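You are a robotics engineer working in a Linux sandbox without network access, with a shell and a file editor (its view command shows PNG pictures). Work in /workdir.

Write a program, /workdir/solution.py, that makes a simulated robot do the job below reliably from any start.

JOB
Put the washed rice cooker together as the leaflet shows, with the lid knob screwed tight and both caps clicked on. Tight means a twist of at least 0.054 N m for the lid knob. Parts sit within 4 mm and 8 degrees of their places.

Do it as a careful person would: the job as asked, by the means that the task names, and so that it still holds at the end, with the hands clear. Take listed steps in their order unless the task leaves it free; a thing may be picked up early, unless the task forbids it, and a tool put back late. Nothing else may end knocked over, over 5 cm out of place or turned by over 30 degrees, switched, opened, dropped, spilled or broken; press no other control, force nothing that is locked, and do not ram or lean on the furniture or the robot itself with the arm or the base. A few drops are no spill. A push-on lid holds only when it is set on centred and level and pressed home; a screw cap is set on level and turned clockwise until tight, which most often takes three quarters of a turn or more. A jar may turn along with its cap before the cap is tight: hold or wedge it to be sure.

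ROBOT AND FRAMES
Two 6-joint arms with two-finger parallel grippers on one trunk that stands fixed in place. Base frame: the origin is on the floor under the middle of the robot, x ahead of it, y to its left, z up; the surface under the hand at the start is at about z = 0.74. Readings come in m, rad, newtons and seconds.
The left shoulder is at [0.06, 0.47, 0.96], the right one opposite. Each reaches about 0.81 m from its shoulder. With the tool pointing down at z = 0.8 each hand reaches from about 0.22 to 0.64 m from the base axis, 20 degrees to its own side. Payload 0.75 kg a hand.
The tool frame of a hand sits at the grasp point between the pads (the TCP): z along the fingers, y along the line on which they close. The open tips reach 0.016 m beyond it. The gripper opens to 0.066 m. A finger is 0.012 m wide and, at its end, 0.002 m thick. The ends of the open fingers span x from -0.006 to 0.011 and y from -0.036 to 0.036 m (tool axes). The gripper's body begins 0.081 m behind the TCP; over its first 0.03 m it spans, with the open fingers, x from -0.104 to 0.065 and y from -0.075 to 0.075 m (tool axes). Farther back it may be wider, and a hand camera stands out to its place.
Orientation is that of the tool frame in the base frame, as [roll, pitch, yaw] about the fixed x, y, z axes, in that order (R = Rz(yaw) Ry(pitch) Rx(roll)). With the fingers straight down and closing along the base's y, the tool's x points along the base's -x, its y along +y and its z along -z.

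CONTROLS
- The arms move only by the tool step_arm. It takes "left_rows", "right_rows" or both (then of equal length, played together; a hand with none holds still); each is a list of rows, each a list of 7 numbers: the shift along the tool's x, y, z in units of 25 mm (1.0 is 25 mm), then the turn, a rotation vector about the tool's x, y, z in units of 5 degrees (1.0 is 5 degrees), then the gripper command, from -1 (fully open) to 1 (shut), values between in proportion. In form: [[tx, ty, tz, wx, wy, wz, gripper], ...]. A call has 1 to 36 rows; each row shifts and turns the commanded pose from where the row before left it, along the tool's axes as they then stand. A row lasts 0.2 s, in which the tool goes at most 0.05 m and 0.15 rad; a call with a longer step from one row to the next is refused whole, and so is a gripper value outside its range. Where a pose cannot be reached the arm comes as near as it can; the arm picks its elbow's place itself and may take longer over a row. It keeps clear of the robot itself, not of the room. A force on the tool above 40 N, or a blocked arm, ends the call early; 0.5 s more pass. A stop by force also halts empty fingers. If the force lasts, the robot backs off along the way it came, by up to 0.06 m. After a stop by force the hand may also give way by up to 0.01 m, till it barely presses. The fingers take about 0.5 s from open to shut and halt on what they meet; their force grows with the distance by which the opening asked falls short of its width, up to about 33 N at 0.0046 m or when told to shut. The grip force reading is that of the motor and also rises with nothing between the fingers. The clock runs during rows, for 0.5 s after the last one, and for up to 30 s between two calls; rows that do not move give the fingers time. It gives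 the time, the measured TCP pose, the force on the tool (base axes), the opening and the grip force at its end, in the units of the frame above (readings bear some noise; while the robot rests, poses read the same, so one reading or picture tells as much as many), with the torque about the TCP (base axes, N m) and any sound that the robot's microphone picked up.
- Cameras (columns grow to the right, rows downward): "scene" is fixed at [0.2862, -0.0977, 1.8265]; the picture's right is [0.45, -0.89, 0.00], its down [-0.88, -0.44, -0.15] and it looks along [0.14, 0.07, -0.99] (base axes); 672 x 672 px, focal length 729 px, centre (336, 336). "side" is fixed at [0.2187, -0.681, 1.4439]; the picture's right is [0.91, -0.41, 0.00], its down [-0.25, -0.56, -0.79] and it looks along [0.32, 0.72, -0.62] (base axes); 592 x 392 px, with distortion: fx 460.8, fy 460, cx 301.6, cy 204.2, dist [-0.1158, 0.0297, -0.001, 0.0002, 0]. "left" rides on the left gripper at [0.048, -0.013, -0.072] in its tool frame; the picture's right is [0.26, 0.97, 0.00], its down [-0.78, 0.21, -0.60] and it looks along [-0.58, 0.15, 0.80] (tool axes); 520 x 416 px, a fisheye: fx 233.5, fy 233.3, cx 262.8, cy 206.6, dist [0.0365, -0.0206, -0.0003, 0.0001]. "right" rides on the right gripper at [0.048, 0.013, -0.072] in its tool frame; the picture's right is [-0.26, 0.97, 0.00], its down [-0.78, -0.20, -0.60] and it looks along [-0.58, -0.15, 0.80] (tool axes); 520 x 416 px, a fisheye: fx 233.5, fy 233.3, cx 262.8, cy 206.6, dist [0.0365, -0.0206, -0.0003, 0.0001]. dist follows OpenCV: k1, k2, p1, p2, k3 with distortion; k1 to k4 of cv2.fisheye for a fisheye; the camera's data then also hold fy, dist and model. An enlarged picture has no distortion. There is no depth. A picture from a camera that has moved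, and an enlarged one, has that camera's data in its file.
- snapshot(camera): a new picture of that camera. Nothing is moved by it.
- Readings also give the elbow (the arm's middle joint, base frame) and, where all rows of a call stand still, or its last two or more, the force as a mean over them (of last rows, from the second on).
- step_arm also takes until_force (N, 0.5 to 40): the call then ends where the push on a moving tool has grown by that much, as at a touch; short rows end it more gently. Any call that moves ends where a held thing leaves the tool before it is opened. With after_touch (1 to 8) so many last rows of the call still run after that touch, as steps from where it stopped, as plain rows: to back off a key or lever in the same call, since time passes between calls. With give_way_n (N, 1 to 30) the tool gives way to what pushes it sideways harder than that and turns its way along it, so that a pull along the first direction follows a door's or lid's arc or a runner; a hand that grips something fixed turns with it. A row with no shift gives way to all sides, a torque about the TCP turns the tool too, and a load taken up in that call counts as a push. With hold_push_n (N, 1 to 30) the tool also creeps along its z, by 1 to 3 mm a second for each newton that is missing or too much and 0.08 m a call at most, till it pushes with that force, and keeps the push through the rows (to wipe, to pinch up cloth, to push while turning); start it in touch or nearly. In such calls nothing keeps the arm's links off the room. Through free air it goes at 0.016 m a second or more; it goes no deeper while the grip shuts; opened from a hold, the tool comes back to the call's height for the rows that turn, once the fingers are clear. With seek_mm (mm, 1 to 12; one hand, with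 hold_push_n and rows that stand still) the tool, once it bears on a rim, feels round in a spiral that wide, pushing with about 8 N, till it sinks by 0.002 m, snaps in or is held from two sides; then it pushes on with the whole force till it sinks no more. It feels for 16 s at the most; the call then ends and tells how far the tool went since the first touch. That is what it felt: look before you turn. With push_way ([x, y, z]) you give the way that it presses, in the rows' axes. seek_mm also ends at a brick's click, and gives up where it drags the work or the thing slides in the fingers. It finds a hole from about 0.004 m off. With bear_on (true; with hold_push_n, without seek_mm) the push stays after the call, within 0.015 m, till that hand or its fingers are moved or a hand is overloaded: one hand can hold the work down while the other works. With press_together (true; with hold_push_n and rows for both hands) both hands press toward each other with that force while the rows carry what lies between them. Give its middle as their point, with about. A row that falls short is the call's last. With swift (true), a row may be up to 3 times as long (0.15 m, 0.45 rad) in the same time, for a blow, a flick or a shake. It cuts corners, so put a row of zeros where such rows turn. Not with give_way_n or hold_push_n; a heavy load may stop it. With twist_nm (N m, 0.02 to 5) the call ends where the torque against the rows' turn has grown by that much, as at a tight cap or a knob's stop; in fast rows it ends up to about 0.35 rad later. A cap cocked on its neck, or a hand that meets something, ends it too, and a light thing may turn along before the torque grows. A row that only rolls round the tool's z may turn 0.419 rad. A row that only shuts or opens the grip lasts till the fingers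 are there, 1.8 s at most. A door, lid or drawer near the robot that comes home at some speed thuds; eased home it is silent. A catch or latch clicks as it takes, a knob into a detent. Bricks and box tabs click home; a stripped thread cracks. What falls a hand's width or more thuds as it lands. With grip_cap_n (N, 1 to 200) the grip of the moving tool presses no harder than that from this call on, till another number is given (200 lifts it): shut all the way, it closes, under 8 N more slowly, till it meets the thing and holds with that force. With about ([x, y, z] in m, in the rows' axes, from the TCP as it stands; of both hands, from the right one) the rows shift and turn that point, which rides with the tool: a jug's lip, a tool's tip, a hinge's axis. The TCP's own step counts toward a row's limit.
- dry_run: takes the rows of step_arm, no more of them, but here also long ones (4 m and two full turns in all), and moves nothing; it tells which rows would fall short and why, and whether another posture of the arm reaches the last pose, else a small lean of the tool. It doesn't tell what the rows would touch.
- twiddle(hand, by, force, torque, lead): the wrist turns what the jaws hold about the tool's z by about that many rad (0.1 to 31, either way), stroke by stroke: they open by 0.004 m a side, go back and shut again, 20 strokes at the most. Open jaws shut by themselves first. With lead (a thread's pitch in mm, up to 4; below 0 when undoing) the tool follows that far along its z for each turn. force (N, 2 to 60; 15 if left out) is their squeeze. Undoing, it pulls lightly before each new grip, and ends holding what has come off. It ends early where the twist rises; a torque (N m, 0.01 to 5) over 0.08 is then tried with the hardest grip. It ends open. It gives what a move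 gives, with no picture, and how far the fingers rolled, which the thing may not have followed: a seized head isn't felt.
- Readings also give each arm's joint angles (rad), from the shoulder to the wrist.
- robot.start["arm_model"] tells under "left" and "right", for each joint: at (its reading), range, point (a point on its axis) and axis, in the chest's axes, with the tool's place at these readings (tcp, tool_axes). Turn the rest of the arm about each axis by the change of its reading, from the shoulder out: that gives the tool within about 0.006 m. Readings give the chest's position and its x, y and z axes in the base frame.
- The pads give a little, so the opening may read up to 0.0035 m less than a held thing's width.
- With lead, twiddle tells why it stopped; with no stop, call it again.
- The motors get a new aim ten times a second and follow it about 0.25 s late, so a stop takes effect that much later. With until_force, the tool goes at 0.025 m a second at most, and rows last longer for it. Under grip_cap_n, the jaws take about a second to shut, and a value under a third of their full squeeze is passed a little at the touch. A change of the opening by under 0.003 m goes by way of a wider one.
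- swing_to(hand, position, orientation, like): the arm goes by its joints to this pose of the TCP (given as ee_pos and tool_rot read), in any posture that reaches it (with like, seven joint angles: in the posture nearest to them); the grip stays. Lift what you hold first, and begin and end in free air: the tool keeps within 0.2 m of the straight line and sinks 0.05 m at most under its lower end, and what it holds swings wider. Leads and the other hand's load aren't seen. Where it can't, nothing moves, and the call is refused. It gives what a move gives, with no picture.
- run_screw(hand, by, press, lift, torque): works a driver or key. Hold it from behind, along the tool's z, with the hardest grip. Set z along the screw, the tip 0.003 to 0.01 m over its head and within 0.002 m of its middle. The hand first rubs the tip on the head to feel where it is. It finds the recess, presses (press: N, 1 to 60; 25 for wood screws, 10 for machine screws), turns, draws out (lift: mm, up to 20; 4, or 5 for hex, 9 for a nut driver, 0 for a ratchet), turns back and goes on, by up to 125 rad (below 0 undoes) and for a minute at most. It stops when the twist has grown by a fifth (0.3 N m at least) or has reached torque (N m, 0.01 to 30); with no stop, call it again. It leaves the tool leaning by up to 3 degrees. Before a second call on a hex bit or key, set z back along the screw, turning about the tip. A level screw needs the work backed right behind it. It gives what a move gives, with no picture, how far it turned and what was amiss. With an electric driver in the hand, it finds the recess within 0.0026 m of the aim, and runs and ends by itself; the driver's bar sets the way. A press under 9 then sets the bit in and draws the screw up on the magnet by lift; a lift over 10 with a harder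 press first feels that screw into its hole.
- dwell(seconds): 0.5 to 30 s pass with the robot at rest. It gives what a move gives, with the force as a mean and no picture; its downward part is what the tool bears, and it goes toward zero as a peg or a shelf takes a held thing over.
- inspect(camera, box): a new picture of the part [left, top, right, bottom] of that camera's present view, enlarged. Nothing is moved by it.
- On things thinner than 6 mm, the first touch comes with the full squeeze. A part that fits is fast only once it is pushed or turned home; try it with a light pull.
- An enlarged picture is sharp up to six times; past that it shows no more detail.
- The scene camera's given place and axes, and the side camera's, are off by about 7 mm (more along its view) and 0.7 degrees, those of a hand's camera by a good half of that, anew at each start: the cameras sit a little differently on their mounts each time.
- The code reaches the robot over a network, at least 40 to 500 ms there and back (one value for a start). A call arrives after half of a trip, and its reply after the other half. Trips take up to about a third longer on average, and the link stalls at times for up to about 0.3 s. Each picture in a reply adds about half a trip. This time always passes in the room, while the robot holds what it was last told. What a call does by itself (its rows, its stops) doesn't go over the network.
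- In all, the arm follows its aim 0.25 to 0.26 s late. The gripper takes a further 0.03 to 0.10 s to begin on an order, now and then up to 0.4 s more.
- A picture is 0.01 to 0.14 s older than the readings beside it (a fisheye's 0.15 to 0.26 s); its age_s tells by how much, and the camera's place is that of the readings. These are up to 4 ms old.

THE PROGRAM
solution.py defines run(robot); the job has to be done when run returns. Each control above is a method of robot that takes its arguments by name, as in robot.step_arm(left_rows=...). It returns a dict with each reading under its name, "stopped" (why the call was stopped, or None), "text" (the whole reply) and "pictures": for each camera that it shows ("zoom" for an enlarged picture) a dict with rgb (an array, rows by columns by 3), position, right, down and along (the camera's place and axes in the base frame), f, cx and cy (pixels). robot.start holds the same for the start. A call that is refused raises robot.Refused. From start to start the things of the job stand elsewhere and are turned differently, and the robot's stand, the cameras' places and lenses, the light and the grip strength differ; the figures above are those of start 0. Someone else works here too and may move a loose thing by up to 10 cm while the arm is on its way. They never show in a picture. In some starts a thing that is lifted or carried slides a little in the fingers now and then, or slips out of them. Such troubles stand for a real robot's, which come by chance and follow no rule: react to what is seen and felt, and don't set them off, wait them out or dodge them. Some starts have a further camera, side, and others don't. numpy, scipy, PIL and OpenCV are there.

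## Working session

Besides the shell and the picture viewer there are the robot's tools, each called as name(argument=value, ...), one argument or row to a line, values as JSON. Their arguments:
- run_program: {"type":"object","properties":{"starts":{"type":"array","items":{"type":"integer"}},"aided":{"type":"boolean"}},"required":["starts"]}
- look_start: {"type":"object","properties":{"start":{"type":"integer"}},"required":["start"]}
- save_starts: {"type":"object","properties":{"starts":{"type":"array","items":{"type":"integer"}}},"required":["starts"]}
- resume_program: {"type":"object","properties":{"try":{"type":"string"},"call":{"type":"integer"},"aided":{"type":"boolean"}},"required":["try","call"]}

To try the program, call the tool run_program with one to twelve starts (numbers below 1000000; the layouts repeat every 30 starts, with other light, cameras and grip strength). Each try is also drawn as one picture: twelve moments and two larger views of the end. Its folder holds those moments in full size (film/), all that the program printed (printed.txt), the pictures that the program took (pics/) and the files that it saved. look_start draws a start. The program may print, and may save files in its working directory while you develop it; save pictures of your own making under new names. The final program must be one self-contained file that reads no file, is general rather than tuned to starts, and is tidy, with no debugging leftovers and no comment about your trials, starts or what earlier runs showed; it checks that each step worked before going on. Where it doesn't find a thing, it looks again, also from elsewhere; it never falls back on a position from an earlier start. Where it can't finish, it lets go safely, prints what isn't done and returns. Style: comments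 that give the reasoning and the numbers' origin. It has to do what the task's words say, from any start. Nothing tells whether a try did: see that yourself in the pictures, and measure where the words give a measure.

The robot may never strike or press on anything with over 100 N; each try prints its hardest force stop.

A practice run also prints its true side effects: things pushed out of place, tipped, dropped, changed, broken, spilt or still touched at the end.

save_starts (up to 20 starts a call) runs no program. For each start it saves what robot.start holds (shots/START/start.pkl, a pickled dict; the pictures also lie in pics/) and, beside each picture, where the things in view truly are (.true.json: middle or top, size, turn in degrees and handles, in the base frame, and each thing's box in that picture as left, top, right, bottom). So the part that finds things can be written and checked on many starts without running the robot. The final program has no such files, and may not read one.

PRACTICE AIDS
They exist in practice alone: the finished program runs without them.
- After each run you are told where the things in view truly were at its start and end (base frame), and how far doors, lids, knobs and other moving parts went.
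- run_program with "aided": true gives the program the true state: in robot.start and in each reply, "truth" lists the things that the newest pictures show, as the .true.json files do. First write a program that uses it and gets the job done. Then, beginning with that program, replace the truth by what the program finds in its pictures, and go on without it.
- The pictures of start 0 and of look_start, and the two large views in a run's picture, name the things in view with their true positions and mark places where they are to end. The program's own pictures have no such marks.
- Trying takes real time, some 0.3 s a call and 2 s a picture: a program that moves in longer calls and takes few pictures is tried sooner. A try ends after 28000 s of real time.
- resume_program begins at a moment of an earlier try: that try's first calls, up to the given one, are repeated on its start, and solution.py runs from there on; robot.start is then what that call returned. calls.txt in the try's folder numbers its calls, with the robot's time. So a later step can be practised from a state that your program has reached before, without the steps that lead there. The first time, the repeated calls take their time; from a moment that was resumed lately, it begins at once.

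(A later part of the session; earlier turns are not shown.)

```bash
cd /workdir; cat src/80_hands.py
```

```text
# ---------------------------------------------------------------- handling parts

FOOT = 38 * MM  # so far from its axis the cooker rocks; empty, it does so under 5 N on its switch
KNOB_HOLD = 17.5 * MM  # high on the knob, so that the fingers pass over the vent and its cap


class Hands(Survey):
    """Takes parts, sets them down, presses and turns them."""

    def hand_views(self, arm, point, radius, wide=False, load=None):
        """An enlarged picture of a ball, and the whole picture if that is asked for or the ball is too near."""
        close = arm.close_view(point, radius)
        wide = wide or not close or radius > 0.6 * norm(point - arm.eye_pose()[:3, 3])
        views = [view for view in (close, wide and arm.view()) if view]
        for view in views:
            view.screens += self.screens(point, load and load.name)
            view.screens += [(load.shape, view.tool @ load.pose)] if load else []
        return views

    def sight_part(self, arm, part, loose):
        """Finds a part anew with the camera of the hand over it. A loose one may lean or stand at another height."""
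        views = self.hand_views(arm, part.centre, part.radius + 0.014)
        spread = sizes([3, 3, 2 if loose else 0.6], [5 if loose else 0.4] * 2 + [0.1 if part.order > 2 else 6])
        spread = doubts(part.pose, frame(part.pose[:3, :3], part.centre) if part.order > 2 and tilt(part.pose) < 1 else
                        shift(part.centre), spread)
        fit = locate(views, part.shape, [part.pose], spread, 0.008, level=True)
        if fit.score < PLAIN:  # from above, the step from the board to the table is easily mistaken
            guesses = [raised(part.pose, step) for step in (-0.01, 0.01)]
            other = locate(views, part.shape, guesses, spread, 0.012, level=True)
            fit = other if other.score > fit.score + 0.12 else fit
        note('look', part.name, round(fit.score, 2), fit.count, gap(part.pose, fit.pose) * 1e3); mark(views, part.shape, fit.pose)
        if fit.score < SEEN:
            raise Trouble(f'the {part.name} is not where it should be')
        part.pose = either_way(views[0], part, fit.pose)

    def widest(self, tool, width, least):
        """The widest opening around a part that leaves the fingers room."""
        openings = np.minimum(width + np.linspace(WIDE_GAP, least, 5), OPEN)
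        free = np.array([clearance(tool[None], hand_balls(o), self.obstacles(), 2.5 * MM)[0] for o in openings])
        return openings[(free > free.max() - 0.3 * MM).argmax()]

    def come_over(self, arm, tool, load=None):
        for other in self.arms:
            if other is not arm:
                self.park(other)
        self.travel(arm, arm.solve(tool), load, pace=0.03 if load else 0.045)

    def take(self, part, move):
        """Lifts a part and gives it as it sits in the hand; None if a close look calls for another grasp."""
        arm, planned = move.arm, part.pose
        TAG[0] = 'pick'
        arm.opening = self.widest(move.pick, move.width, TIGHT_GAP)
        self.come_over(arm, backed(move.pick, 0.04))
        self.sight_part(arm, part, loose=not part.lies_flat)
        tool = part.pose @ move.grasp
        free = clearance(tool[None], hand_balls(move.width + TIGHT_GAP), self.obstacles(part.name))[0]
        if norm(gap(planned, part.pose)[3:]) > 12 * DEG or arm.room(arm.solve(tool)) < -0.03 or free < -1.5 * MM:
            return None
        arm.lower(tool, PAD, 0.5 * MM, within=1.2 * MM, way=way_out(tool))
        if part.name == 'lid':  # its stud is only 11 mm long, so the tips go right down to its foot
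            arm.sink(raised(tool, -1 * MM), PAD, 0)
        note('pick miss', arm.miss(tool, PAD) * 1e3)
        arm.grip(move.width)
        st(arm, 'shut')
        # Shutting centres the part between the pads and turns it square to them.
        off = gap(shift(PAD), inverse(tool) @ arm.pose() @ shift(PAD)) * [1, 0, 1, 0, 1, 0]
        held = part.at(inverse(move.grasp @ nudged(shift(PAD), off) @ shift(-PAD)))
        self.in_hand = arm, held, part.pose
        sunk = part.name == 'paddle' or norm(part.centre[:2] - self.home(part)[:2, 3]) < 0.02
        arm.line(raised(arm.pose(), max(0.03, sunk * part.depth + 0.015)), pace=0.012)
        st(arm, 'lifted')
        arm.check_hold(move.width)
        if part.name == 'lid':  # so short a hold has nothing to spare
            before = arm.pose() @ held.pose
            self.sight_held(self.hand_views(arm, before[:3, 3], part.radius, load=held), held)
            if (before - arm.pose() @ held.pose)[2, 3] > 4 * MM:
                raise Trouble('the lid has slid in the fingers')
        return held

    def sight_held(self, views, held):
        """Finds how the part sits in the fingers: it may have slid between the pads, or turned about their line."""
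        view = views[-1] if held.radius > 0.05 else views[0]
        pads = view.tool @ shift(PAD)

        def fit_from(dx, dz, angle, reaches=(20, 14, 9, 6, 4, 3)):
            pose = pads @ frame(turns(Y, angle * DEG), [dx * MM, 0, dz * MM]) @ shift(-PAD) @ held.pose
            return refine([view], held.shape, pose, doubts(pose, pads, sizes([1.5, 0.4, 1.5], [2, 5, 2])), reaches)

        fits = [fit_from(0, 0, 0), fit_from(0, 0, 0, (9, 6, 4, 3))]
        slid = [fit_from(*start) for start in itertools.product((0, -4, 4), (0, -4, 4), (0, -10, 10)) if any(start)]
        if max(fit.score for fit in fits + slid) < 0.4:
            starts = itertools.product((-9, -4, 0, 4, 9), (-9, 0, 5, 10), (-32, -20, 0, 20, 32))
            slid += [fit_from(*start) for start in starts]
        # Most parts don't slide, and few by much.
        fit = max(fits + slid, key=lambda f: f.evidence * (1.15 if f in fits else 1) /
                  (1 + (norm(gap(view.tool @ held.pose, f.pose)[3:]) / (22 * DEG)) ** 2))
        note('held', round(fits[0].score, 2), fits[0].count, round(fit.score, 2), fit.count, gap(held.pose, inverse(view.tool) @ fit.pose) * 1e3); mark([view], held.shape, fit.pose)
        if fit.score < SEEN:
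            raise Trouble(f'the {held.name} sits askew in the fingers')
        held.pose = inverse(view.tool) @ fit.pose
        for view in views:
            view.screens[-1] = (held.shape, view.tool @ held.pose)

    def sight_base(self, views, part):
        """How far the thing that will carry the part is seen from where it should be, as this arm has it."""
        base = self.things[part.base]
        wobble = 3 if part.name == 'paddle' else 0.5  # the holder hangs loosely on its tongue
        spread = sizes([2, 2, 1], [wobble, wobble, 0.01 if base.order > 2 else 1.5])
        spread = doubts(base.pose, shift(base.centre), spread)
        fit = refine(views, base.shape, base.pose, spread, (14, 9, 6, 4, 3))
        plain = base.order <= 2 and fit.count > 60  # the round ones are mostly hidden by what goes into them
        if plain and fit.score < SURE:
            pushed = locate(views, base.shape, [base.pose], spread, 0.01, level=True)
            fit = pushed if pushed.score > fit.score + 0.04 else fit
        note('base', base.name, round(fit.score, 2), fit.count, gap(base.pose, fit.pose) * 1e3); mark(views, base.shape, fit.pose)
        if plain and fit.score < SEEN:
            raise Trouble(f'the {base.name} is not where it should be')
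        return fit.pose @ inverse(base.pose) if fit.evidence > 3 else np.eye(4)

    def tipping(self, views, part):
        """How the cooker is seen to have tipped toward a part that presses on its side."""
        base = self.things[part.base]
        if base.name != 'cooker':
            return np.eye(4)
        pivot = base.pose @ spin(Z * heading(part.home[:3, 3])) @ shift(X * FOOT)
        poses = [pivot @ spin(Y * angle * DEG) @ inverse(pivot) @ base.pose for angle in (0, 3, 6, 10, 14)]
        spread = sizes([2, 2, 0.5], [0.5, 4, 1.5])
        fits = [refine(views, base.shape, pose, doubts(pose, pivot, spread), (14, 9, 6, 4, 3)) for pose in poses]
        note('tipping', *['%.2f/%.1f' % (f.score, tilt(f.pose) / DEG) for f in fits])
        return max(fits, key=lambda f: f.score).pose @ inverse(base.pose)

    def put(self, part, move, held):
        """Brings the held part over its goal, looks at both, and lets it down."""
        arm, goal = move.arm, move.goal
        fitting = norm((goal - self.home(part))[:3, 3]) < 0.01
        depth = part.depth * fitting
        TAG[0] = 'put'
        for each in self.arms:
            each.heard = ''

        def look():
            arm.check_hold(move.width)
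            low = carry(arm.pose() @ held.pose, held.middle * [1, 1, 0.3])
            views = self.hand_views(arm, low, part.radius + 0.025, fitting, held)
            self.sight_held(views, held)
            return views

        if fitting:
            self.tried.add(part.name)
        self.come_over(arm, raised(goal @ inverse(held.pose), depth + 0.028), held)
        rocked = 0
        for attempt in range(7):
            arm.lower(goal @ inverse(held.pose), held.pose[:3, 3], depth + 0.014, within=3 * MM)
            views = look()
            aim = upright(self.sight_base(views, part) @ goal, depth) if fitting else goal
            if fitting and part.base == 'lid':  # it lies loosely on the stack, and a try may have shifted it
                self.things['lid'].pose[:2, 3] += (aim - goal)[:2, 3]
                goal = shift((aim - goal)[:3, 3] * [1, 1, 0]) @ goal
            tool = aim @ inverse(held.pose)
            way = np.array([raised(goal @ inverse(held.pose), height) for height in (0, depth / 2, depth)])
            free = clearance(way, hand_balls(move.width), self.obstacles(part.name)).min()
            note('room', arm.room(arm.solve(way)), 'free %.1f' % (free * 1e3), 'elbow %.2f' % arm.joints[2])
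            if arm.room(arm.solve(way)).min() < -0.06 or free < -1 * MM:
                raise Trouble(f'the {part.name} has turned too far in the fingers')
            if self.seat(arm, tool, held.pose[:3, 3], depth, attempt):
                if not fitting or part.radius > 0.05:
                    break
                # A small part that was merely pushed back in the fingers, or has tipped the cooker, would fall off.
                place = self.tipping(look(), part) @ goal
                note('left', (inverse(place) @ arm.pose() @ held.pose)[:3, 3] * 1e3)
                if (inverse(place) @ arm.pose() @ held.pose)[2, 3] < depth - 3 * MM:
                    break
                rocked += 1
            arm.line(raised(tool, depth + 0.028), pace=0.012)
            if rocked > 2:
                raise Trouble(f'the {part.name} stays on top')
        else:
            raise Trouble(f'the {part.name} would not go in')
        part.pose, part.lies_flat = upright(arm.pose() @ held.pose, 0) if fitting else goal, not fitting
        part.pose[2, 3] = goal[2, 3]
        self.let_go(arm, move.width)
        TAG[0] = 'after'
        self.sight_part(arm, part, loose=fitting)

    def seat(self, arm, goal, foot, depth, attempt=0):
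        """Lets a part down. If it meets a rim, it is lifted and tried again a little aside. Tells whether it is in."""
        # A picture tells least along its line of sight, so the search is widest that way. Long parts have more play.
        sight = turns(Z, heading(goal[:3, 3] - arm.eye_pose(goal)[:3, 3]))
        stride = np.array([0.7, 0.4, 0]) * MM * (2 if depth > 0.03 else 1)
        height, wedged = depth, 0
        for peck in (0, 2 * attempt + 1, 2 * attempt + 2):
            aside = turns(Z, 2.4 * peck)[:, 0] * np.sqrt(peck)  # turns of the golden angle cover a disc evenly
            aim = shift(sight @ (aside * stride)) @ goal
            if depth < 0.012:
                height = max(height, depth)  # a cap is lifted clear, so that it drags nothing along
            within = 0.5 * MM if depth < 0.012 or peck else 1 * MM
            arm.lower(aim, foot, height + 2.5 * MM, within, floor=min(height, depth) - 2.5 * MM)
            note('peck', peck, (aim - goal)[:2, 3] * 1e3, 'hover', arm.miss(aim, foot) * 1e3)
            height = arm.sink(aim, foot, depth - 3 * MM)
            wedged += height < depth - 4 * MM
            if height < 3 * MM or wedged > 2 or not depth:
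                return True
        return False

    def let_go(self, arm, width):
        arm.set_fingers(self.widest(arm.pose(), width, DROP_GAP))
        self.in_hand = None
        st(arm, 'open')
        arm.line(backed(arm.pose(), 0.04), pace=0.012)

    def press(self, cap):
        """Presses on a cap with the shut fingertips, harder and harder till it snaps."""
        # The switch stands out beyond the foot of the light cooker, which tips unless the push is drawn inward.
        outer = cap.base == 'cooker'
        if outer:
            self.check_cooker()
        inward = self.things['cooker'].pose[:3, 0] * 1.2 * MM * outer
        spot = (2 * outer, 0, cap.high[2] / MM + 7.7)  # the tips reach 7.7 mm below the pads' middle
        presser = Part(cap.name, cap.shape, cap.base, (0, 0, 0), 0, 1, [(spot, axis, 0, 0) for axis in around(12)])
        place = self.home(cap)
        place[2, 3] += 1.4 * MM  # so high a cap stands until it snaps
        moves = cheapest([station(self.arms, presser, place, 0.02)] * 2, self.obstacles(cap.name), most=1)
        if not moves:
            raise Trouble(f'the {cap.name} is out of reach')
        arm, tool = moves[0].arm, moves[0].pick
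        note('press', desc(moves[0]))
        TAG[0] = 'press'
        arm.opening = 0.004
        self.come_over(arm, raised(tool, 0.03))
        arm.lower(tool, PAD, 2 * MM, within=1.2 * MM)
        for push in range(4, 23, 3):
            miss = arm.miss(tool, PAD) * [1, 1, 0, 1, 1, 1]
            miss[:3] += inward * (push > 4)
            arm.creep(miss, PAD, push=push)
            note('push', push, arm.miss(tool, PAD) * 1e3); st(arm)
            if 'snap' in arm.heard or arm.miss(tool, PAD)[2] > 6 * MM:  # so low, the cooker tips or the tips slid off
                break
        arm.line(raised(arm.pose(), 0.04), pace=0.006)
        if 'snap' not in arm.heard:
            raise Trouble(f'the {cap.name} did not click')
        cap.pose = self.home(cap)

    def sweep(self, point):
        """The arm and the poses of the widest stroke about a point, anticlockwise and 3 degrees apart.

        The knob is too far off for a hand that points straight down, so the hand leans and swings round it.
        """
        best = -np.inf, None, None
        for arm, lean in itertools.product(self.arms, np.arange(20, 66, 5) * DEG):
            courses = heading(point - carry(arm.origin, arm.shoulder)) + np.arange(-60, 61, 3) * DEG
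            tools = tool_pose(point, courses, lean) @ shift(-PAD)
            able = np.minimum(*[arm.room(arm.solve(raised(tools, height))) for height in (0, 0.02)]) > 0.1
            able &= clearance(tools, hand_balls(0.044), self.obstacles('lid knob', 'lid', 'vent cap')) > 0.008
            first, last = np.flatnonzero(np.r_[True, ~able[:21]])[-1], 20 + np.flatnonzero(np.r_[~able[20:], True])[0]
            if (last - first) * 3 * DEG - 0.6 * lean > best[0] and last - first > 3:
                best = (last - first) * 3 * DEG - 0.6 * lean, arm, tools[first:last]
        if best[1] is None:
            raise Trouble('the knob is out of reach')
        return best[1:]

    def turn_knob(self, angle, push):
        """Turns the knob stroke by stroke under a push, and leads it to the cooker's axis. Gives the hand's turn."""
        knob = self.things['lid knob']
        point = np.r_[self.things['cooker'].pose[:2, 3], knob.home[2, 3] + KNOB_HOLD]
        arm, tools = self.sweep(point)
        span = (len(tools) - 1) * 3 * DEG
        strokes = max(int(np.ceil(abs(angle) / span)), 1)
        middle = spin(Z * span / 2) @ shift(-point) @ tools[0]
        path = frame(turns(Z, np.linspace(-0.5, 0.5, len(tools)) * angle / strokes), point) @ middle
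        note('strokes', arm.name, strokes, angle / strokes / DEG, 'lean', 180 - tilt(path[0]) / DEG)
        arm.opening, turned = 0.044, 0.0
        self.come_over(arm, raised(path[0], 0.03))
        # Shutting takes the knob to the middle between the fingers, so the arm's error that way has to be known.
        astray, seen, across = (knob.pose[:3, 3] - point) * [1, 1, 0], knob.at(knob.pose), path[0][:3, 1]
        if strokes == 1:
            self.sight_part(arm, seen, loose=True)
        error = across * ((seen.centre - knob.centre) @ across)
        path, point = shift(error) @ path, point + error
        for stroke in range(strokes):
            if stroke:
                arm.follow(arm.solve(raised(path[::-1], 6 * MM)))
            miss = arm.lower(shift(astray) @ path[0], PAD, 1 * MM, within=1.5 * MM)
            arm.grip(0.032)
            before = arm.pose()
            hub, astray = carry(inverse(before), point + astray) * [1, 0, 1], 0 * astray
            arm.creep(np.zeros(6), PAD, push=push)
            st(arm, 'push')
            arm.follow(arm.solve(raised(path[1:], -miss[2])), pace=0.024 if abs(angle) > 0.5 else 0.006, push=push)
            st(arm, 'turn')
            for _ in range(3 * (strokes == 1 and push > 0)):
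                miss = np.r_[(point - carry(arm.pose(), hub)) * [1, 1, 0], gap(arm.pose(), path[-1])[3:]]
                note('   centre', miss * 1e3)
                if norm(miss[:3]) > 0.8 * MM:
                    arm.creep(miss, hub, push=4, gain=0.8)
            turned += gap(before, arm.pose())[5]
            arm.opening = 0.044  # the fingers are quicker than the arm, so they are off before the push is
            arm.follow([arm.joints])
        arm.line(raised(arm.pose(), 0.03), pace=0.012)
        return turned
```

```bash
cd /workdir; cat src/90_job.py
```

```text
# ---------------------------------------------------------------- the job

THREAD = 1080 * DEG  # the knob starts 3 mm above its seat and sinks 1 mm a turn


class Job(Hands):
    """Fits the parts in the leaflet's order and checks each."""

    def __init__(self, robot):
        super().__init__(robot)
        self.fast = set()  # the caps that have snapped, and the knob once it is tight
        self.wound = 0.0  # how far the knob has been screwed on
        self.mishaps = Trouble, robot.Refused, ValueError, cv2.error  # the last two: a picture that yields no fit

    def prepare(self):
        """Finds the cooker, learns the arms' errors, and finds the parts, the large ones first."""
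        for arm in self.arms:
            arm.follow([arm.rest])
        if not any(self.find_cooker(radius) for radius in (0.09, 0.05, 0.14)):
            raise Trouble('the cooker is not to be seen')
        self.things['unknown'] = slab('unknown', -300, 200, -400, 400, 0, 150)  # all that may stand on the board
        for arm in self.arms:
            self.calibrate(arm)
            self.park(arm)
        del self.things['unknown']
        TAG[0] = 'survey'
        for part in sorted(self.parts, key=lambda part: -part.radius):
            with contextlib.suppress(*self.mishaps):  # it is looked for again when its turn comes
                self.find(part)

    def bring_home(self, part):
        """Makes the next move that the part needs."""
        goal = raised(self.home(part), part.proud)
        if part.name == 'lid':
            goal = goal @ spin(Z * 3 * DEG)  # the knob will drag it round by about as much
        moves = plan(self.arms, part, self.obstacles(part.name), goal)
        if part.name == 'vent cap' and (not moves or moves[-1].cost > VENT_LIMIT) and abs(self.lid_turn()) < 0.5:
            return self.screw(self.handy_turn(part))
        if not moves:
            raise Trouble(f'no way to take the {part.name} to its place')
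        note('=====', part.name, *[desc(m) for m in moves])
        try:
            held = self.take(part, moves[0])
            if held:
                self.put(part, moves[0], held)
        except Trouble:
            part.shun(moves[0].row)
            raise

    def lid_turn(self):
        return wrap(heading(self.things['lid'].pose[:3, 0]) - heading(self.things['cooker'].pose[:3, 0]))

    def lid_shift(self):
        return norm((self.things['lid'].pose - self.things['cooker'].pose)[:2, 3])

    def handy_turn(self, cap):
        """Behind the knob the vent may be out of reach. This is the turn of the lid that brings it best to hand."""
        lid, costs = self.things['lid'], {}
        for angle in np.array([-60, 60, -90, 90, -120, 120]) * DEG:
            turned = lid.at(lid.pose @ spin(Z * (angle - self.lid_turn())))
            goal = raised(turned.pose @ inverse(lid.home) @ cap.home, cap.proud)
            moves = plan(self.arms, cap, self.obstacles(cap.name, 'lid') + [turned], goal)
            costs[angle] = sum(move.cost + MOVE_COST for move in moves) + abs(angle) if moves else np.inf
        note('handy', costs)
        return min(costs, key=costs.get)

    def sight_lid(self):
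        knob = self.things['lid knob']  # from the side, its height has to be known to tell its place
        knob.pose[2, 3] = self.home(knob)[2, 3] + knob.proud * max(1 - self.wound / THREAD, 0)
        super().sight_lid()

    def screw(self, wanted=0.0):
        """Screws the knob tight, and leaves the lid centred and at the wanted turn.

        The lid is held by nothing but its friction under the hand's push, so it turns along as soon as the twist
        passes that friction's. This shows that the knob is tight and keeps the thread from harm.
        """
        TAG[0] = 'screw'
        self.sight_lid()
        proven, lag = False, 2 * DEG  # under a hard push the knob falls some degrees behind the hand
        for count in range(18):
            before = self.lid_turn()
            off, slack = wrap(before - wanted), np.clip(0.4 * count, 3.5, 5)  # 8 degrees are allowed
            if proven and abs(off) < (10 if wanted else slack) * DEG:
                if wanted or self.lid_shift() < (1.6 + 0.1 * count) * MM:  # well within the 4 mm that are asked
                    return
                self.turn_knob(0, 4)
                self.sight_lid()
                note('CENTRED', self.lid_turn() / DEG, self.lid_shift() * 1e3); tr(self)
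                continue
            if 'lid knob' not in self.fast:
                left = max(THREAD - self.wound + 5 * DEG, (self.wound - THREAD) / 2)
                angle, push = -np.clip(left, 15 * DEG, 330 * DEG), 6
            elif off > 3.5 * DEG:
                angle, push = -off - lag, 10
            else:  # back, with no push, to a little beyond its place, so that the last turn is a tightening one
                angle, push = 9 * DEG - off, 0
            turned = self.turn_knob(angle, push)
            self.sight_lid()
            followed = wrap(self.lid_turn() - before - turned / 2) + turned / 2
            self.wound -= turned - followed
            note('TURNED', np.array([turned, followed, self.wound, self.lid_turn()]) / DEG, 'centre', (self.things['lid'].pose - self.things['cooker'].pose)[:2, 3] * 1e3); tr(self)
            dragged = followed / turned > 0.6 or -followed > 3.5 * DEG - 0.02 * turned
            proven = push > 6 and (dragged or proven)
            if push > 6:
                lag = np.clip(followed - turned, 0, 8 * DEG)
            if dragged:
                self.fast.add('lid knob')
            elif push <= 6 or turned < -13 * DEG:
                self.fast.discard('lid knob')
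        raise Trouble('the knob would not come tight with the lid in place')

    def fasten(self, part):
        """Screws or clicks on a part that sits in its place."""
        if part.name == 'lid knob':
            self.screw()
        if part.name.endswith('cap') and part.name not in self.fast:
            if not any('snap' in arm.heard for arm in self.arms):
                self.press(part)
            self.fast.add(part.name)
        if part.name == 'vent cap' and 'lid knob' in self.fast:
            self.sight_lid()
            note('LID', self.lid_turn() / DEG, self.lid_shift() * 1e3); tr(self)
            if abs(self.lid_turn()) > 5 * DEG or self.lid_shift() > 2.8 * MM:
                self.screw()

    def fit(self, part, look):
        """Goes on with a part, after a look at it, until it is in its place and fast. Tells whether it is."""
        troubles = []
        for arm in self.arms:
            arm.heard = ''
        for _ in range(14):
            try:
                if look:
                    TAG[0] = 'check'
                    self.check_cooker()
                    look(part)
                    look = None
                if self.seated(part):
                    self.settle(part)
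                    self.fasten(part)
                    return True
                self.fast.discard(part.name)
                self.bring_home(part)
            except self.mishaps as trouble:
                print(f'{part.name}: {trouble}.'); note('TROUBLE', trouble)
                self.recover()
                look = self.find
                troubles.append(str(trouble))
                if troubles.count(str(trouble)) > 4:
                    break
        return False

    def work(self):
        """Fits all parts, then takes up any that failed or has left its place. Gives the names of those not done."""
        done = {'cooker': True}
        for part in self.parts:
            done[part.name] = done[part.base] and self.fit(part, self.check)
            note('FIT', part.name, done[part.name], self.fast); tr(self, part.name); save_state(self, f's{self.parts.index(part) + 1}.pkl')
        TAG[0] = 'review'
        self.check_cooker()
        for part in self.parts:
            shows = part.name not in ('inner pot', 'steam basket', 'lid')
            if done[part.base] and (not done[part.name] or shows and self.strayed(part)):
                done[part.name] = self.fit(part, self.find)
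        return [name for name in done if not done[name]]

    def recover(self):
        """Sets down what a hand still holds where it came from, and frees both hands."""
        if self.in_hand:
            arm, held, origin = self.in_hand
            self.in_hand = None
            try:
                arm.check_hold(arm.width)
                tool = origin @ inverse(held.pose)
                arm.line(raised(arm.pose(), held.depth + 0.01), pace=0.012)
                stood = held.name == 'paddle' and tilt(origin) < 0.3
                self.come_over(arm, raised(tool, 0.02 + (held.depth if stood else held.radius)), held)
                if stood:  # it came from its stand, and would fall beside it
                    any(self.seat(arm, tool, held.pose[:3, 3], 0.032, attempt) for attempt in range(3))
                else:
                    arm.sink(raised(tool, 1 * MM), PAD, np.inf)  # by feel, as it may hang askew
            except self.mishaps:
                pass
        for arm in self.arms:
            for _ in range(3):
                try:
                    if not self.parked(arm):
                        arm.set_fingers(arm.width + 0.008)
                        arm.line(backed(arm.pose(), 0.04), pace=0.012)
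                        self.park(arm)
                    break
                except self.mishaps:
                    pass


def run(robot):
    job = Job(robot)
    try:
        job.prepare()
        left = job.work()
    except job.mishaps as trouble:
        print(f'Stopped: {trouble}.')
        left = [part.name for part in job.parts if not job.seated(part)]
    job.recover()
    print('Not done: ' + ', '.join(left) + '.' if left else 'The rice cooker is put together.')
```

```bash
cd /workdir; cat src/40_arm.py src/50_things.py
```

```text
# ---------------------------------------------------------------- arms

# Link lengths from robot.start["arm_model"]: the upper arm is 0.3 m long with a 0.06 m kink.
UPPER_ARM, KINK, FOREARM, HAND = np.hypot(0.3, 0.06), np.arctan2(0.06, 0.3), 0.3, 0.1997
REAL_JOINTS = [0, 1, 3, 4, 5, 6]  # the third of the seven readings is a dummy
# Friction gives each joint a play: half of the way that its aim must go back before it follows (rad, measured).
# The shoulder also hangs below its aim, by so much for each metre that the elbow, the wrist and the tool
# reach out, and its play grows by a share of that.
PLAY = np.array([2.1, 4.5, 6.0, 3.2, 4.0, 3.4]) * 1e-3
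SAG_PER_M, PLAY_PER_SAG = (0.015, 0.0184, 0.0173), 0.72
SHOULDER, ELBOW = np.eye(6)[1:3]
PLAY_SHARE = np.array([0.8, 1, 0.25, 0.25, 0.25, 0.25])  # of the play that a small step makes up for; more overshoots
SHOULDER_STIFFNESS = 230  # N m/rad, from the force readings while pressing
# How far the true arm may be from the read one: joint zeros, sag (shoulder, elbow, wrist), base, tool.
ARM_DOUBT = np.r_[0.03, 0.02, 0.02, 0.07, 0.03, 0.03, 0.02, 0.01, 0.01, np.repeat([0.015, 0.006, 0.002, 0.007], 3)]
OPEN = 0.066
PAD = np.array([2.5, 0, 10]) * MM  # the middle of the pads' front part, in the tool's axes
FINGER_BOX = (150, 90, 380, 320)  # the part of a hand's picture that holds the open fingers


def finger_edges(width):
    """The sharp edges of both fingers that the hand's camera sees, measured in its pictures."""
    shape = Shape()
    lines = [((-2.4, 0, 16), (-22.1, 5.5, -40), 24), ((-2.4, 0, 16), (7.3, 0, 16), 6),
             ((7.3, 1.9, 16), (14.6, 17.8, -20), 18)]
    for side in (-1, 1):
        for start, end, count in lines:
            start, end = (np.array([start, end]) * MM + Y * width / 2) * [1, side, 1]
            shape.add_edge(np.linspace(start, end, count + 2)[1:-1], unit(end - start), X, X, 0)
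    return shape


def finger_screen(width):
    """A little more than what the fingers hide from the hand's camera."""
    tip = [(-3.4, -0.7, 17), (8.3, -0.7, 17), (8.3, 3, 17), (-3.4, 3, 17),
           (-23, 4.7, -40), (-24, 27, -40), (20, 29.5, -40), (22, 4.7, -40)]
    root = [(-17, 3, -22), (19, 3, -22), (19, 21, -22), (31, 5, -38), (31, 29, -38), (32, 6, -52), (32, 30, -52),
            (-29, 5, -52), (-29, 30, -52), (-20, 7, -85), (20, 7, -85), (-20, 30, -85), (20, 30, -85)]
    shape = Shape()
    for side, corners in itertools.product((-1, 1), (tip, root)):
        shape.hull((np.array(corners) + Y * width / MM / 2) * [1, side, 1])
    return shape


class Trouble(Exception):
    """A step went wrong in a way that calls for letting go and a fresh look."""


class Arm:
    """One arm. Joints are as they are read; `pose` and `solve` go between them and where the fingers truly are."""

    def __init__(self, robot, name):
        self.robot, self.name = robot, name
        self.sign = -1 if name == 'left' else 1
        model = robot.start['arm_model'][name]
        self.shoulder = np.array(robot.start['chest position']) + model['point'][1]
        self.low, self.high = np.array(model['range'])[REAL_JOINTS].T
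        self.low[4] = 0.12  # a wrist that stays bent one way never passes its singular pose
        self.low[2] = 0.51  # the straighter the elbow, the more roughly the robot follows a small step
        self.base, self.mount = np.eye(4), np.eye(4)
        self.sightings, self.rest = [], None
        self.set_errors(np.zeros(len(ARM_DOUBT)))
        self.lead = np.zeros(6)  # how far each joint's aim is ahead of it
        self.balked = 0.0  # the way down that the hand was asked and has not gone; it presses by 0.7 N a mm
        self.opening, self.heard = OPEN, ''
        self.take_reading(robot.start)
        self.lens = Lens(robot.start['pictures'][name])
        self.camera = inverse(self.read_pose) @ self.lens.pose

    # -- geometry

    def links(self, joints):
        """The elbow, the wrist and the tool's pose of an arm without errors, in the base frame."""
        q = np.moveaxis(joints, -1, 0)
        waist = turns(Z, self.sign * q[0])
        elbow = self.shoulder + UPPER_ARM * (waist @ turns(Y, q[1] + KINK))[..., 2]
        fore = waist @ turns(Y, q[1] + q[2])
        wrist = elbow + FOREARM * fore[..., 2]
        hand = fore @ turns(Z, self.sign * q[3]) @ turns(Y, q[4]) @ turns(Z, self.sign * q[5])
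        return elbow, wrist, frame(hand, wrist + HAND * hand[..., 2])

    def unfold(self, pose, straightest=KINK):
        """The joints of an arm without errors for a pose in the base frame, or as near to it as that elbow allows."""
        wrist = pose[..., :3, 3] - HAND * pose[..., :3, 2] - self.shoulder
        span = np.minimum(norm(wrist), abs(UPPER_ARM + FOREARM * np.exp(1j * (straightest - KINK))))
        rise = np.arccos(np.clip((UPPER_ARM ** 2 + span ** 2 - FOREARM ** 2) / (2 * UPPER_ARM * span), -1, 1))
        bend = np.arccos(np.clip((span ** 2 - UPPER_ARM ** 2 - FOREARM ** 2) / (2 * UPPER_ARM * FOREARM), -1, 1))
        upper = np.arctan2(norm(wrist[..., :2]), wrist[..., 2]) - rise
        hand = (turns(Z, heading(wrist)) @ turns(Y, upper + bend)).swapaxes(-1, -2) @ pose[..., :3, :3]
        return np.stack([self.sign * heading(wrist), upper - KINK, bend + KINK, self.sign * heading(hand[..., 2]),
                         tilt(hand), self.sign * np.arctan2(hand[..., 2, 1], -hand[..., 2, 0])], -1)

    def set_errors(self, errors):
        self.errors = errors
        self.origin = nudged(np.eye(4), errors[9:15]) @ self.base
        self.tool = nudged(np.eye(4), errors[15:])

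    def bent(self, joints):
        """What each joint truly has more than it reads: its zero's error and its sag under the arm's weight."""
        upper, fore = joints[..., 1] + KINK, joints[..., 1] + joints[..., 2]
        hand = np.sin(fore) * np.cos(joints[..., 4]) + np.cos(fore) * np.sin(joints[..., 4]) * np.cos(joints[..., 3])
        more = np.zeros(joints.shape) + self.errors[:6]
        more[..., 1] += self.errors[6] * (0.5 * np.sin(upper) + 0.3 * np.sin(fore) - 0.5)
        more[..., 2] += self.errors[7] * (np.sin(fore) - 1 + 0.2 * hand)
        more[..., 4] += self.errors[8] * hand
        return more

    def pose(self, joints=None):
        joints = self.joints if joints is None else joints
        return self.origin @ self.links(joints + self.bent(joints))[2] @ self.tool

    def solve(self, poses):
        true = self.unfold(inverse(self.origin) @ poses @ inverse(self.tool), self.low[2] - 0.05 + self.errors[2])
        return true - self.bent(true - self.bent(true))

    def room(self, joints):
        """How far the joints are from their ends (rad); below zero is out of reach."""
        return np.minimum(joints - self.low, self.high - joints).min(-1) - 0.04

    def learn(self, joints, fit):
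        """Takes in a sighting of the fixed things, which showed them at fit.pose instead of at the origin."""
        # The model can't follow the arm more closely than 0.4 mm and 0.1 degrees at the hand.
        seen = inverse(fit.pose) @ self.pose(joints)
        lever = np.eye(6)
        lever[:3, 3:] = np.cross(seen[:3, 3], np.eye(3))
        doubt = lever @ np.linalg.inv(fit.info + np.eye(6)) @ lever.T + np.diag([0.4 * MM] * 3 + [0.1 * DEG] * 3) ** 2
        self.sightings.append((joints, seen, np.linalg.cholesky(np.linalg.inv(doubt)).T))

        def misfit(errors):
            self.set_errors(errors)
            return np.concatenate([errors / ARM_DOUBT] + [w @ gap(s, self.pose(q)) for q, s, w in self.sightings])

        self.set_errors(least_squares(misfit, self.errors, x_scale=ARM_DOUBT, loss='soft_l1', f_scale=2.5).x)

    # -- moves

    def take_reading(self, reply):
        self.reply = reply
        # The pose is given more finely than the joints are.
        rotation = Rotation.from_euler('xyz', reply[self.name + '_tool_rot']).as_matrix()
        self.read_pose = frame(rotation, reply[self.name + '_ee_pos'])
        self.joints = self.unfold(self.read_pose)
        self.width = reply[self.name + '_width']

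    def reaches(self, joints):
        """How far the elbow, the wrist and the tool stand out from the shoulder."""
        elbow, wrist, tool = self.links(joints)
        outward = turns(Z, self.sign * joints[..., 0])[..., 0]
        return np.stack([dot(p - self.shoulder, outward) for p in (elbow, wrist, tool[..., :3, 3])], -1)

    def sag(self, joints):
        return (self.reaches(joints) @ SAG_PER_M)[..., None] * SHOULDER

    def play(self, joints):
        return PLAY + PLAY_PER_SAG * self.sag(joints)

    def strain(self, joints, push):
        """The further lead of the shoulder that presses the hand down by so many newtons."""
        return push * self.reaches(joints)[..., 2:] / SHOULDER_STIFFNESS * SHOULDER

    def row(self, step=np.zeros(6)):
        return [*map(float, step[:3] / 0.025), *map(float, step[3:] / (5 * DEG)), float(1 - 2 * self.opening / OPEN)]

    def send(self, rows, **options):
        for first in range(0, len(rows), 36):
            self.take_reading(self.robot.step_arm(**{self.name + '_rows': rows[first:first + 36]}, **options))
            self.heard += ' '.join(line for line in self.reply['text'].splitlines() if line.startswith('heard'))
            if self.reply['stopped'] or 'out of reach' in self.reply['text']:
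                self.lead = self.sag(self.joints)  # both set the aim to the reading
                raise Trouble(self.reply['stopped'] or 'the arm fell short')

    def follow(self, path, pace=0.045, rest=2, push=0.0, **options):
        """Goes through the joint postures of the path, at most `pace` metres a row, making up for the joints' play."""
        start, self.balked = self.joints, 0.0
        path = np.vstack([start, np.clip(path, self.low - 0.06 * ELBOW, self.high)])
        path = np.vstack([start] + [np.linspace(a, b, int(abs(b - a).max() / 0.02) + 2)[1:]
                                    for a, b in zip(path, path[1:])])
        turned, slacks = start, [np.clip(self.lead / self.play(start), -1, 1)]
        for joints in path[1:]:
            moved = abs(joints - turned) > 3e-4
            slacks.append(np.where(moved, np.sign(joints - turned), slacks[-1]))
            turned = np.where(moved, joints, turned)
        aims = path + self.play(path) * slacks + self.strain(path, push)
        self.drive(np.vstack([start + self.lead, aims[1:]]), pace, rest, **options)
        play = self.play(self.joints)
        self.lead = np.where(SHOULDER * push, self.lead, np.clip(self.lead, -play, play))
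        # A shoulder that has just moved freely is at the end of its play, however wide that is here.
        way, since = slacks[-1][1], np.flatnonzero(np.r_[True, np.array(slacks)[1:, 1] != slacks[-1][1]])[-1]
        asked, went = way * (path[-1, 1] - path[since, 1]), way * (self.joints[1] - path[since, 1])
        if not push and went > max(2e-3, min(0.5 * asked, 0.008)):
            self.lead[1] = way * play[1]

    def drive(self, aims, pace, rest, **options):
        """Leads the joints' aims through these postures, of which the first is the present aim."""
        last, aims = aims[-1], aims - self.sag(aims)
        poses = self.links(aims)[2]
        steps = np.array([gap(a, b) for a, b in zip(poses, poses[1:])])
        cost = np.max([norm(steps[:, :3]) / pace, norm(steps[:, 3:]) / min(0.14, 6 * pace),
                       abs(np.diff(aims, axis=0)).max(1) / 0.2], 0)
        way = np.r_[0, np.cumsum(cost + 1e-9)]
        # The first and the last row of a long way are half as long, which spares what is carried a jolt.
        sizes = np.ones(int(np.ceil(way[-1]))) if way[-1] < 3 else np.r_[0.5, np.ones(int(way[-1])), 0.5]
        marks = np.r_[0, np.cumsum(sizes)] / sizes.sum() * way[-1]
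        poses = self.links(np.column_stack([np.interp(marks, way, column) for column in aims.T]))[2]
        rows = [self.row(gap(np.eye(4), inverse(a) @ b)) for a, b in zip(poses, poses[1:])]
        self.send(rows + [self.row()] * rest, **options)
        self.lead = last - self.joints

    def rates(self, point):
        """The step (see nudged) of a point of the tool for each radian of each joint, as columns."""
        poses = self.pose(self.joints + np.vstack([np.zeros(6), 1e-5 * np.eye(6)])) @ shift(point)
        return np.column_stack([gap(poses[0], pose) for pose in poses[1:]]) / 1e-5

    def miss(self, goal, point):
        return gap(self.pose() @ shift(point), goal @ shift(point))

    def creep(self, miss, point, far=False, push=0.0, gain=1.0):
        """Adds to the joints' aims what makes up a small miss (see nudged) of a point of the tool.

        The shoulder has so much play that it serves only to come down from afar and to press by `push` newtons.
        The other joints do the rest at the cost of a slight tilt: a degree weighs as much as half a millimetre.
        """
        weights = np.array([1, 1, 0.35] + [0.1 if far else 0.03] * 3)
        rates = weights[:, None] * self.rates(point)
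        for free in (1 - SHOULDER * (not far), 1 - SHOULDER):
            damped = np.vstack([rates * free, 0.012 * np.eye(6)])
            change = np.linalg.lstsq(damped, np.r_[weights * miss, np.zeros(6)], rcond=None)[0]
            if change[1] >= 0:
                break
        play = self.play(self.joints)
        lead = np.where(abs(change) > 3e-4, np.sign(change) * play, self.lead)
        if push or change[1] > 3e-4:
            lead[1] = (play + self.strain(self.joints, push))[1]
        else:  # an idle shoulder's aim is drawn back into its play, where the robot's own unrest can't move it
            lead[1] = min(lead[1], play[1] - 0.008)
        step = np.where(SHOULDER, 1, gain) * change + PLAY_SHARE * (lead - self.lead)
        height, asked = carry(self.pose(), point)[2], -gain * miss[2]
        self.drive(self.joints + self.lead + np.outer([0, 1], step), 0.008, 2)
        went = height - carry(self.pose(), point)[2]
        self.lead, self.balked = lead, max(self.balked * (went < 0.4 * abs(asked)) + asked - max(went, 0), 0)

    def ease(self, point):
        """Takes back the steps down that the hand could not follow, and with them its push."""
        if self.balked > 2 * MM:
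            self.creep(np.r_[Z * self.balked, 0, 0, 0], point)

    def lower(self, goal, point, height=0.0, within=0.8 * MM, way=Z, floor=-np.inf):
        """Comes down along a way, in ever shorter steps, till a point of the tool is that high over its goal.

        Every step lands a millimetre or so off by chance, so less is asked after some. A point that gets
        below the height `floor` has slipped into its place, and is left there.
        """
        for count in range(12):
            miss = self.miss(goal, point)
            above, aside, slack = -miss[2] - height, miss[:3] - way * miss[2], max(0.25 + 0.15 * count, 1)
            near = max(abs(above) / (1.5 * MM), norm(aside) / within) < slack and norm(miss[3:]) < 4 * DEG
            if near or -miss[2] < floor:
                break
            if self.balked > 0.012:
                self.ease(point)
                raise Trouble('something is in the way')
            far = above > 4 * MM
            miss[:3] = aside - way * (min(0.6 * above, 0.03) if far else above)
            self.creep(miss, point, far, gain=0.8)
        return self.miss(goal, point)

    def sink(self, goal, point, free):
        """Goes down till a point of the tool is at its place or rests on something, and gives the height left.

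        Below the height `free` nothing is expected before the goal, so the steps are longer there.
        """
        for count in range(24):
            miss = self.miss(goal, point)
            height = -miss[2]
            if height < 1 * MM or self.balked > 6 * MM:
                break
            far = 7 * MM < height < free and self.balked < 4 * MM
            miss[2] = -min(0.6 * height, 0.01) if far else -min(height + 1 * MM, 3.5 * MM)
            if count < 4 and height > free + 3 * MM and norm(miss[:2]) > 1.2 * MM:
                miss[2] = 0  # so far aside it would land on the rim
            self.creep(miss, point, far)
            note('   sink', self.miss(goal, point) * 1e3, 'balk %.1f' % (self.balked * 1e3), 'Fz', self.reply[self.name + '_contact_force'][2])
        self.ease(point)
        return height

    def line(self, pose, **options):
        """Goes straight to the pose."""
        here = self.pose()
        self.follow(self.solve(between(here, pose, int(norm(gap(here, pose)[:3]) / 0.01) + 1)), **options)

    def set_fingers(self, opening, **options):
        self.opening = float(np.clip(opening, 0, OPEN))
        self.send([self.row()] * 2, **options)

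    def check_hold(self, width):
        """The pads give by up to 3.5 mm; empty fingers shut to almost nothing, and press just as hard."""
        apart = max(width - 4.5 * MM, 0.8 * MM) < self.width < width + 2.5 * MM
        if not apart or self.reply[self.name + '_grasp_force'] < 10:
            raise Trouble('the fingers do not hold it')

    def grip(self, width):
        self.set_fingers(0)
        if self.reply[self.name + '_grasp_force'] < 20:  # the gripper is sometimes slow to begin
            self.set_fingers(0)
        self.check_hold(width)

    # -- the hand's camera

    def eye_pose(self, tool=None):
        return (self.pose() if tool is None else tool) @ self.mount @ self.camera

    def view(self, box=None):
        """A picture, placed by the arm's model."""
        if box is None:
            reply = self.robot.snapshot(camera=self.name)
        else:
            reply = self.robot.inspect(camera=self.name, box=[int(b) for b in box])
        view = View(reply['pictures'][self.name if box is None else 'zoom'])
        view.pose, view.tool = self.eye_pose(), self.pose()
        view.screens = [(finger_screen(self.width), view.tool)]
        return view

    def close_view(self, point=None, radius=None):
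        """An enlarged picture of a ball in the world, if it is in view. Without a ball, the whole picture."""
        if point is None:
            return self.view()
        self.lens.pose = self.eye_pose()
        box = self.lens.box_around(point, radius)
        return None if box is None else self.view(box)

    def find_fingers(self):
        """The camera sits a few millimetres off on its mount; the fingers in its pictures tell how."""
        views, shapes = [], []
        for opening in (0.028, OPEN):
            self.set_fingers(opening)
            view = self.view(FINGER_BOX)
            view.pose, view.screens = inverse(self.pose()) @ view.pose, []
            views.append(view)
            shapes.append(finger_edges(self.width))
        spread = [6 * MM] * 3 + [0.4 * DEG] * 3
        starts = [pose for depth in range(-16, 17, 4) for _, pose in
                  slides(views[0], shapes[0], shift(unit(PAD - views[0].eye) * depth * MM), 14 * MM, 2)]
        fit = max((refine(views, shapes, start, spread, (20, 14, 9, 6, 4, 3), np.eye(4)) for start in starts),
                  key=lambda f: f.score)
        if fit.score > 0.4:
            self.mount = inverse(fit.pose) @ self.mount
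        note(self.name, 'fingers', fit.score, gap(np.eye(4), self.mount) * 1e3)


# ---------------------------------------------------------------- the things
# The world's origin is the middle of the cooker's foot, with x from its switch to its back and z up.
# All sizes (mm) were measured in the cameras' pictures. A part's own axes are those of the world when it is in place.

def cooker_shape():
    shape = Shape().lathe([(0, 0), (72, 0), (80.2, 20), (80.2, 99.1, 0), (78.9, 105, 0), (66.8, 105, 0), (63.9, 102, 0),
                           (63.9, 49.5), (59.7, 49.5, 0), (0, 49.5)], count=128)
    shape.block(cuboid(-110, -70, -30.3, 30.3, 17.7, 42.2), 2)  # the switch's panel
    shape.block(cuboid(-97.5, -95.3, -7.2, 7.2, 42.2, 52), 0.3, spacing=1)  # the switch's blade
    shape.block(cuboid(-24, 24, 84.8, 117, 46.5, 65.5), 0.4, hollow=cuboid(-21.1, 21.1, 87.8, 114, 50, 65.5))  # tray
    shape.block(cuboid(-14, 14, -95, -76, 41, 50), 0.8)  # the tongue's foot
    tongue = [(-7.9, 50), (7.9, 50), (7.9, 74.1), (5.15, 78.2), (-5.15, 78.2), (-7.9, 74.1)]
    return shape.block([[(x, y, z) for x, z in tongue] for y in (-89.6, -86)], 0.3, spacing=1)


def with_board(shape):
    return shape.block(cuboid(-230, 100, -310, 310, -10, 0), 1, spacing=6)


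def switch_cap_shape():
    return Shape().block(cuboid(-7.5, 7.5, -13, 13, 0, 14.6), 0.7, cuboid(-1.75, 1.75, -7.8, 7.8, 0, 10), spacing=0.8)


def cup_shape():
    return Shape().block(cuboid(-20, 20, -12, 12, 0, 38), 0.4, cuboid(-17, 17, -9, 9, 4, 38), spacing=1.2)


def pot_shape():
    return Shape().lathe([(0, 0), (60.3, 0, 1), (60.3, 75), (66, 75, 0), (66, 78, 0), (58.2, 78, 0), (58.2, 3), (0, 3)],
                         count=96)


def basket_shape():
    return Shape().lathe([(0, 0), (56.1, 0, 0), (56.1, 23.7), (66, 23.7, 0), (66, 27, 0), (53.4, 27, 0), (53.4, 4),
                          (8, 4), (8, 36, 1.5), (0, 36)], count=96)


def lid_shape():
    shape = Shape().lathe([(0, 0), (51.5, 0), (51.5, 6), (67, 6, 0), (67, 10, 0), (53.9, 10, 0), (32, 20), (12.2, 24.5),
                           (12.2, 27, 0.5), (0, 27)], count=96)
    shape.lathe([(2.55, 26), (2.55, 38, 0.8), (0, 38)], count=16)  # the stud
    vent = [(10, 14), (10, 23, 0.5), (5.6, 23), (5.6, 32, 0.3), (3, 32, 0), (3, 27)]
    return shape.lathe(vent, at=(37.5, 0), count=32)


def vent_shape():
    """The lid's vent alone, from the height at which its cap sits."""
    return Shape().lathe([(10, -9), (10, 0, 0.5), (5.6, 0), (5.6, 9, 0.3), (3, 9, 0), (3, 4)], count=32)


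def knob_shape():
    return Shape().lathe([(3.3, 14), (3.3, 0, 0), (16, 0, 0.5), (16, 22, 3.3), (0, 22)], count=64)


def vent_cap_shape():
    return Shape().lathe([(6, 10), (6, 0, 0), (9.5, 0, 0.5), (9.5, 14, 1), (0, 14)], count=48)


def holder_shape():
    shape = Shape().block(cuboid(-28, 28, -10, 10, 0, 42), 0.4, cuboid(-25, 25, -7, 7, 4, 42), spacing=1.2)
    return shape.block(cuboid(-11.6, 11.6, 10, 18, 0, 30), 0.4, cuboid(-8.6, 8.6, 10.01, 15, 0, 30), spacing=1.2)


def paddle_shape(stood=False):
    blade = [(-23, 0), (23, 0), (23, 44), (8.5, 70), (-8.5, 70), (-23, 44)]
    handle = [(-8.5, 70), (8.5, 70), (10.3, 141), (6.3, 145), (-6.3, 145), (-10.3, 141)]
    shape = stand_shape() if stood else Shape()
    for outline in (blade, handle):
        shape.block([[(x, y, z + 2 * stood) for x, z in outline] for y in (-4.5, 4.5)], 1.5)
    return shape


def stand_shape():
    return Shape().block(cuboid(-30.3, 30.3, -11.3, 11.3, 0, 32), 0.4, cuboid(-24.5, 24.5, -5.8, 5.8, 2, 32))
```

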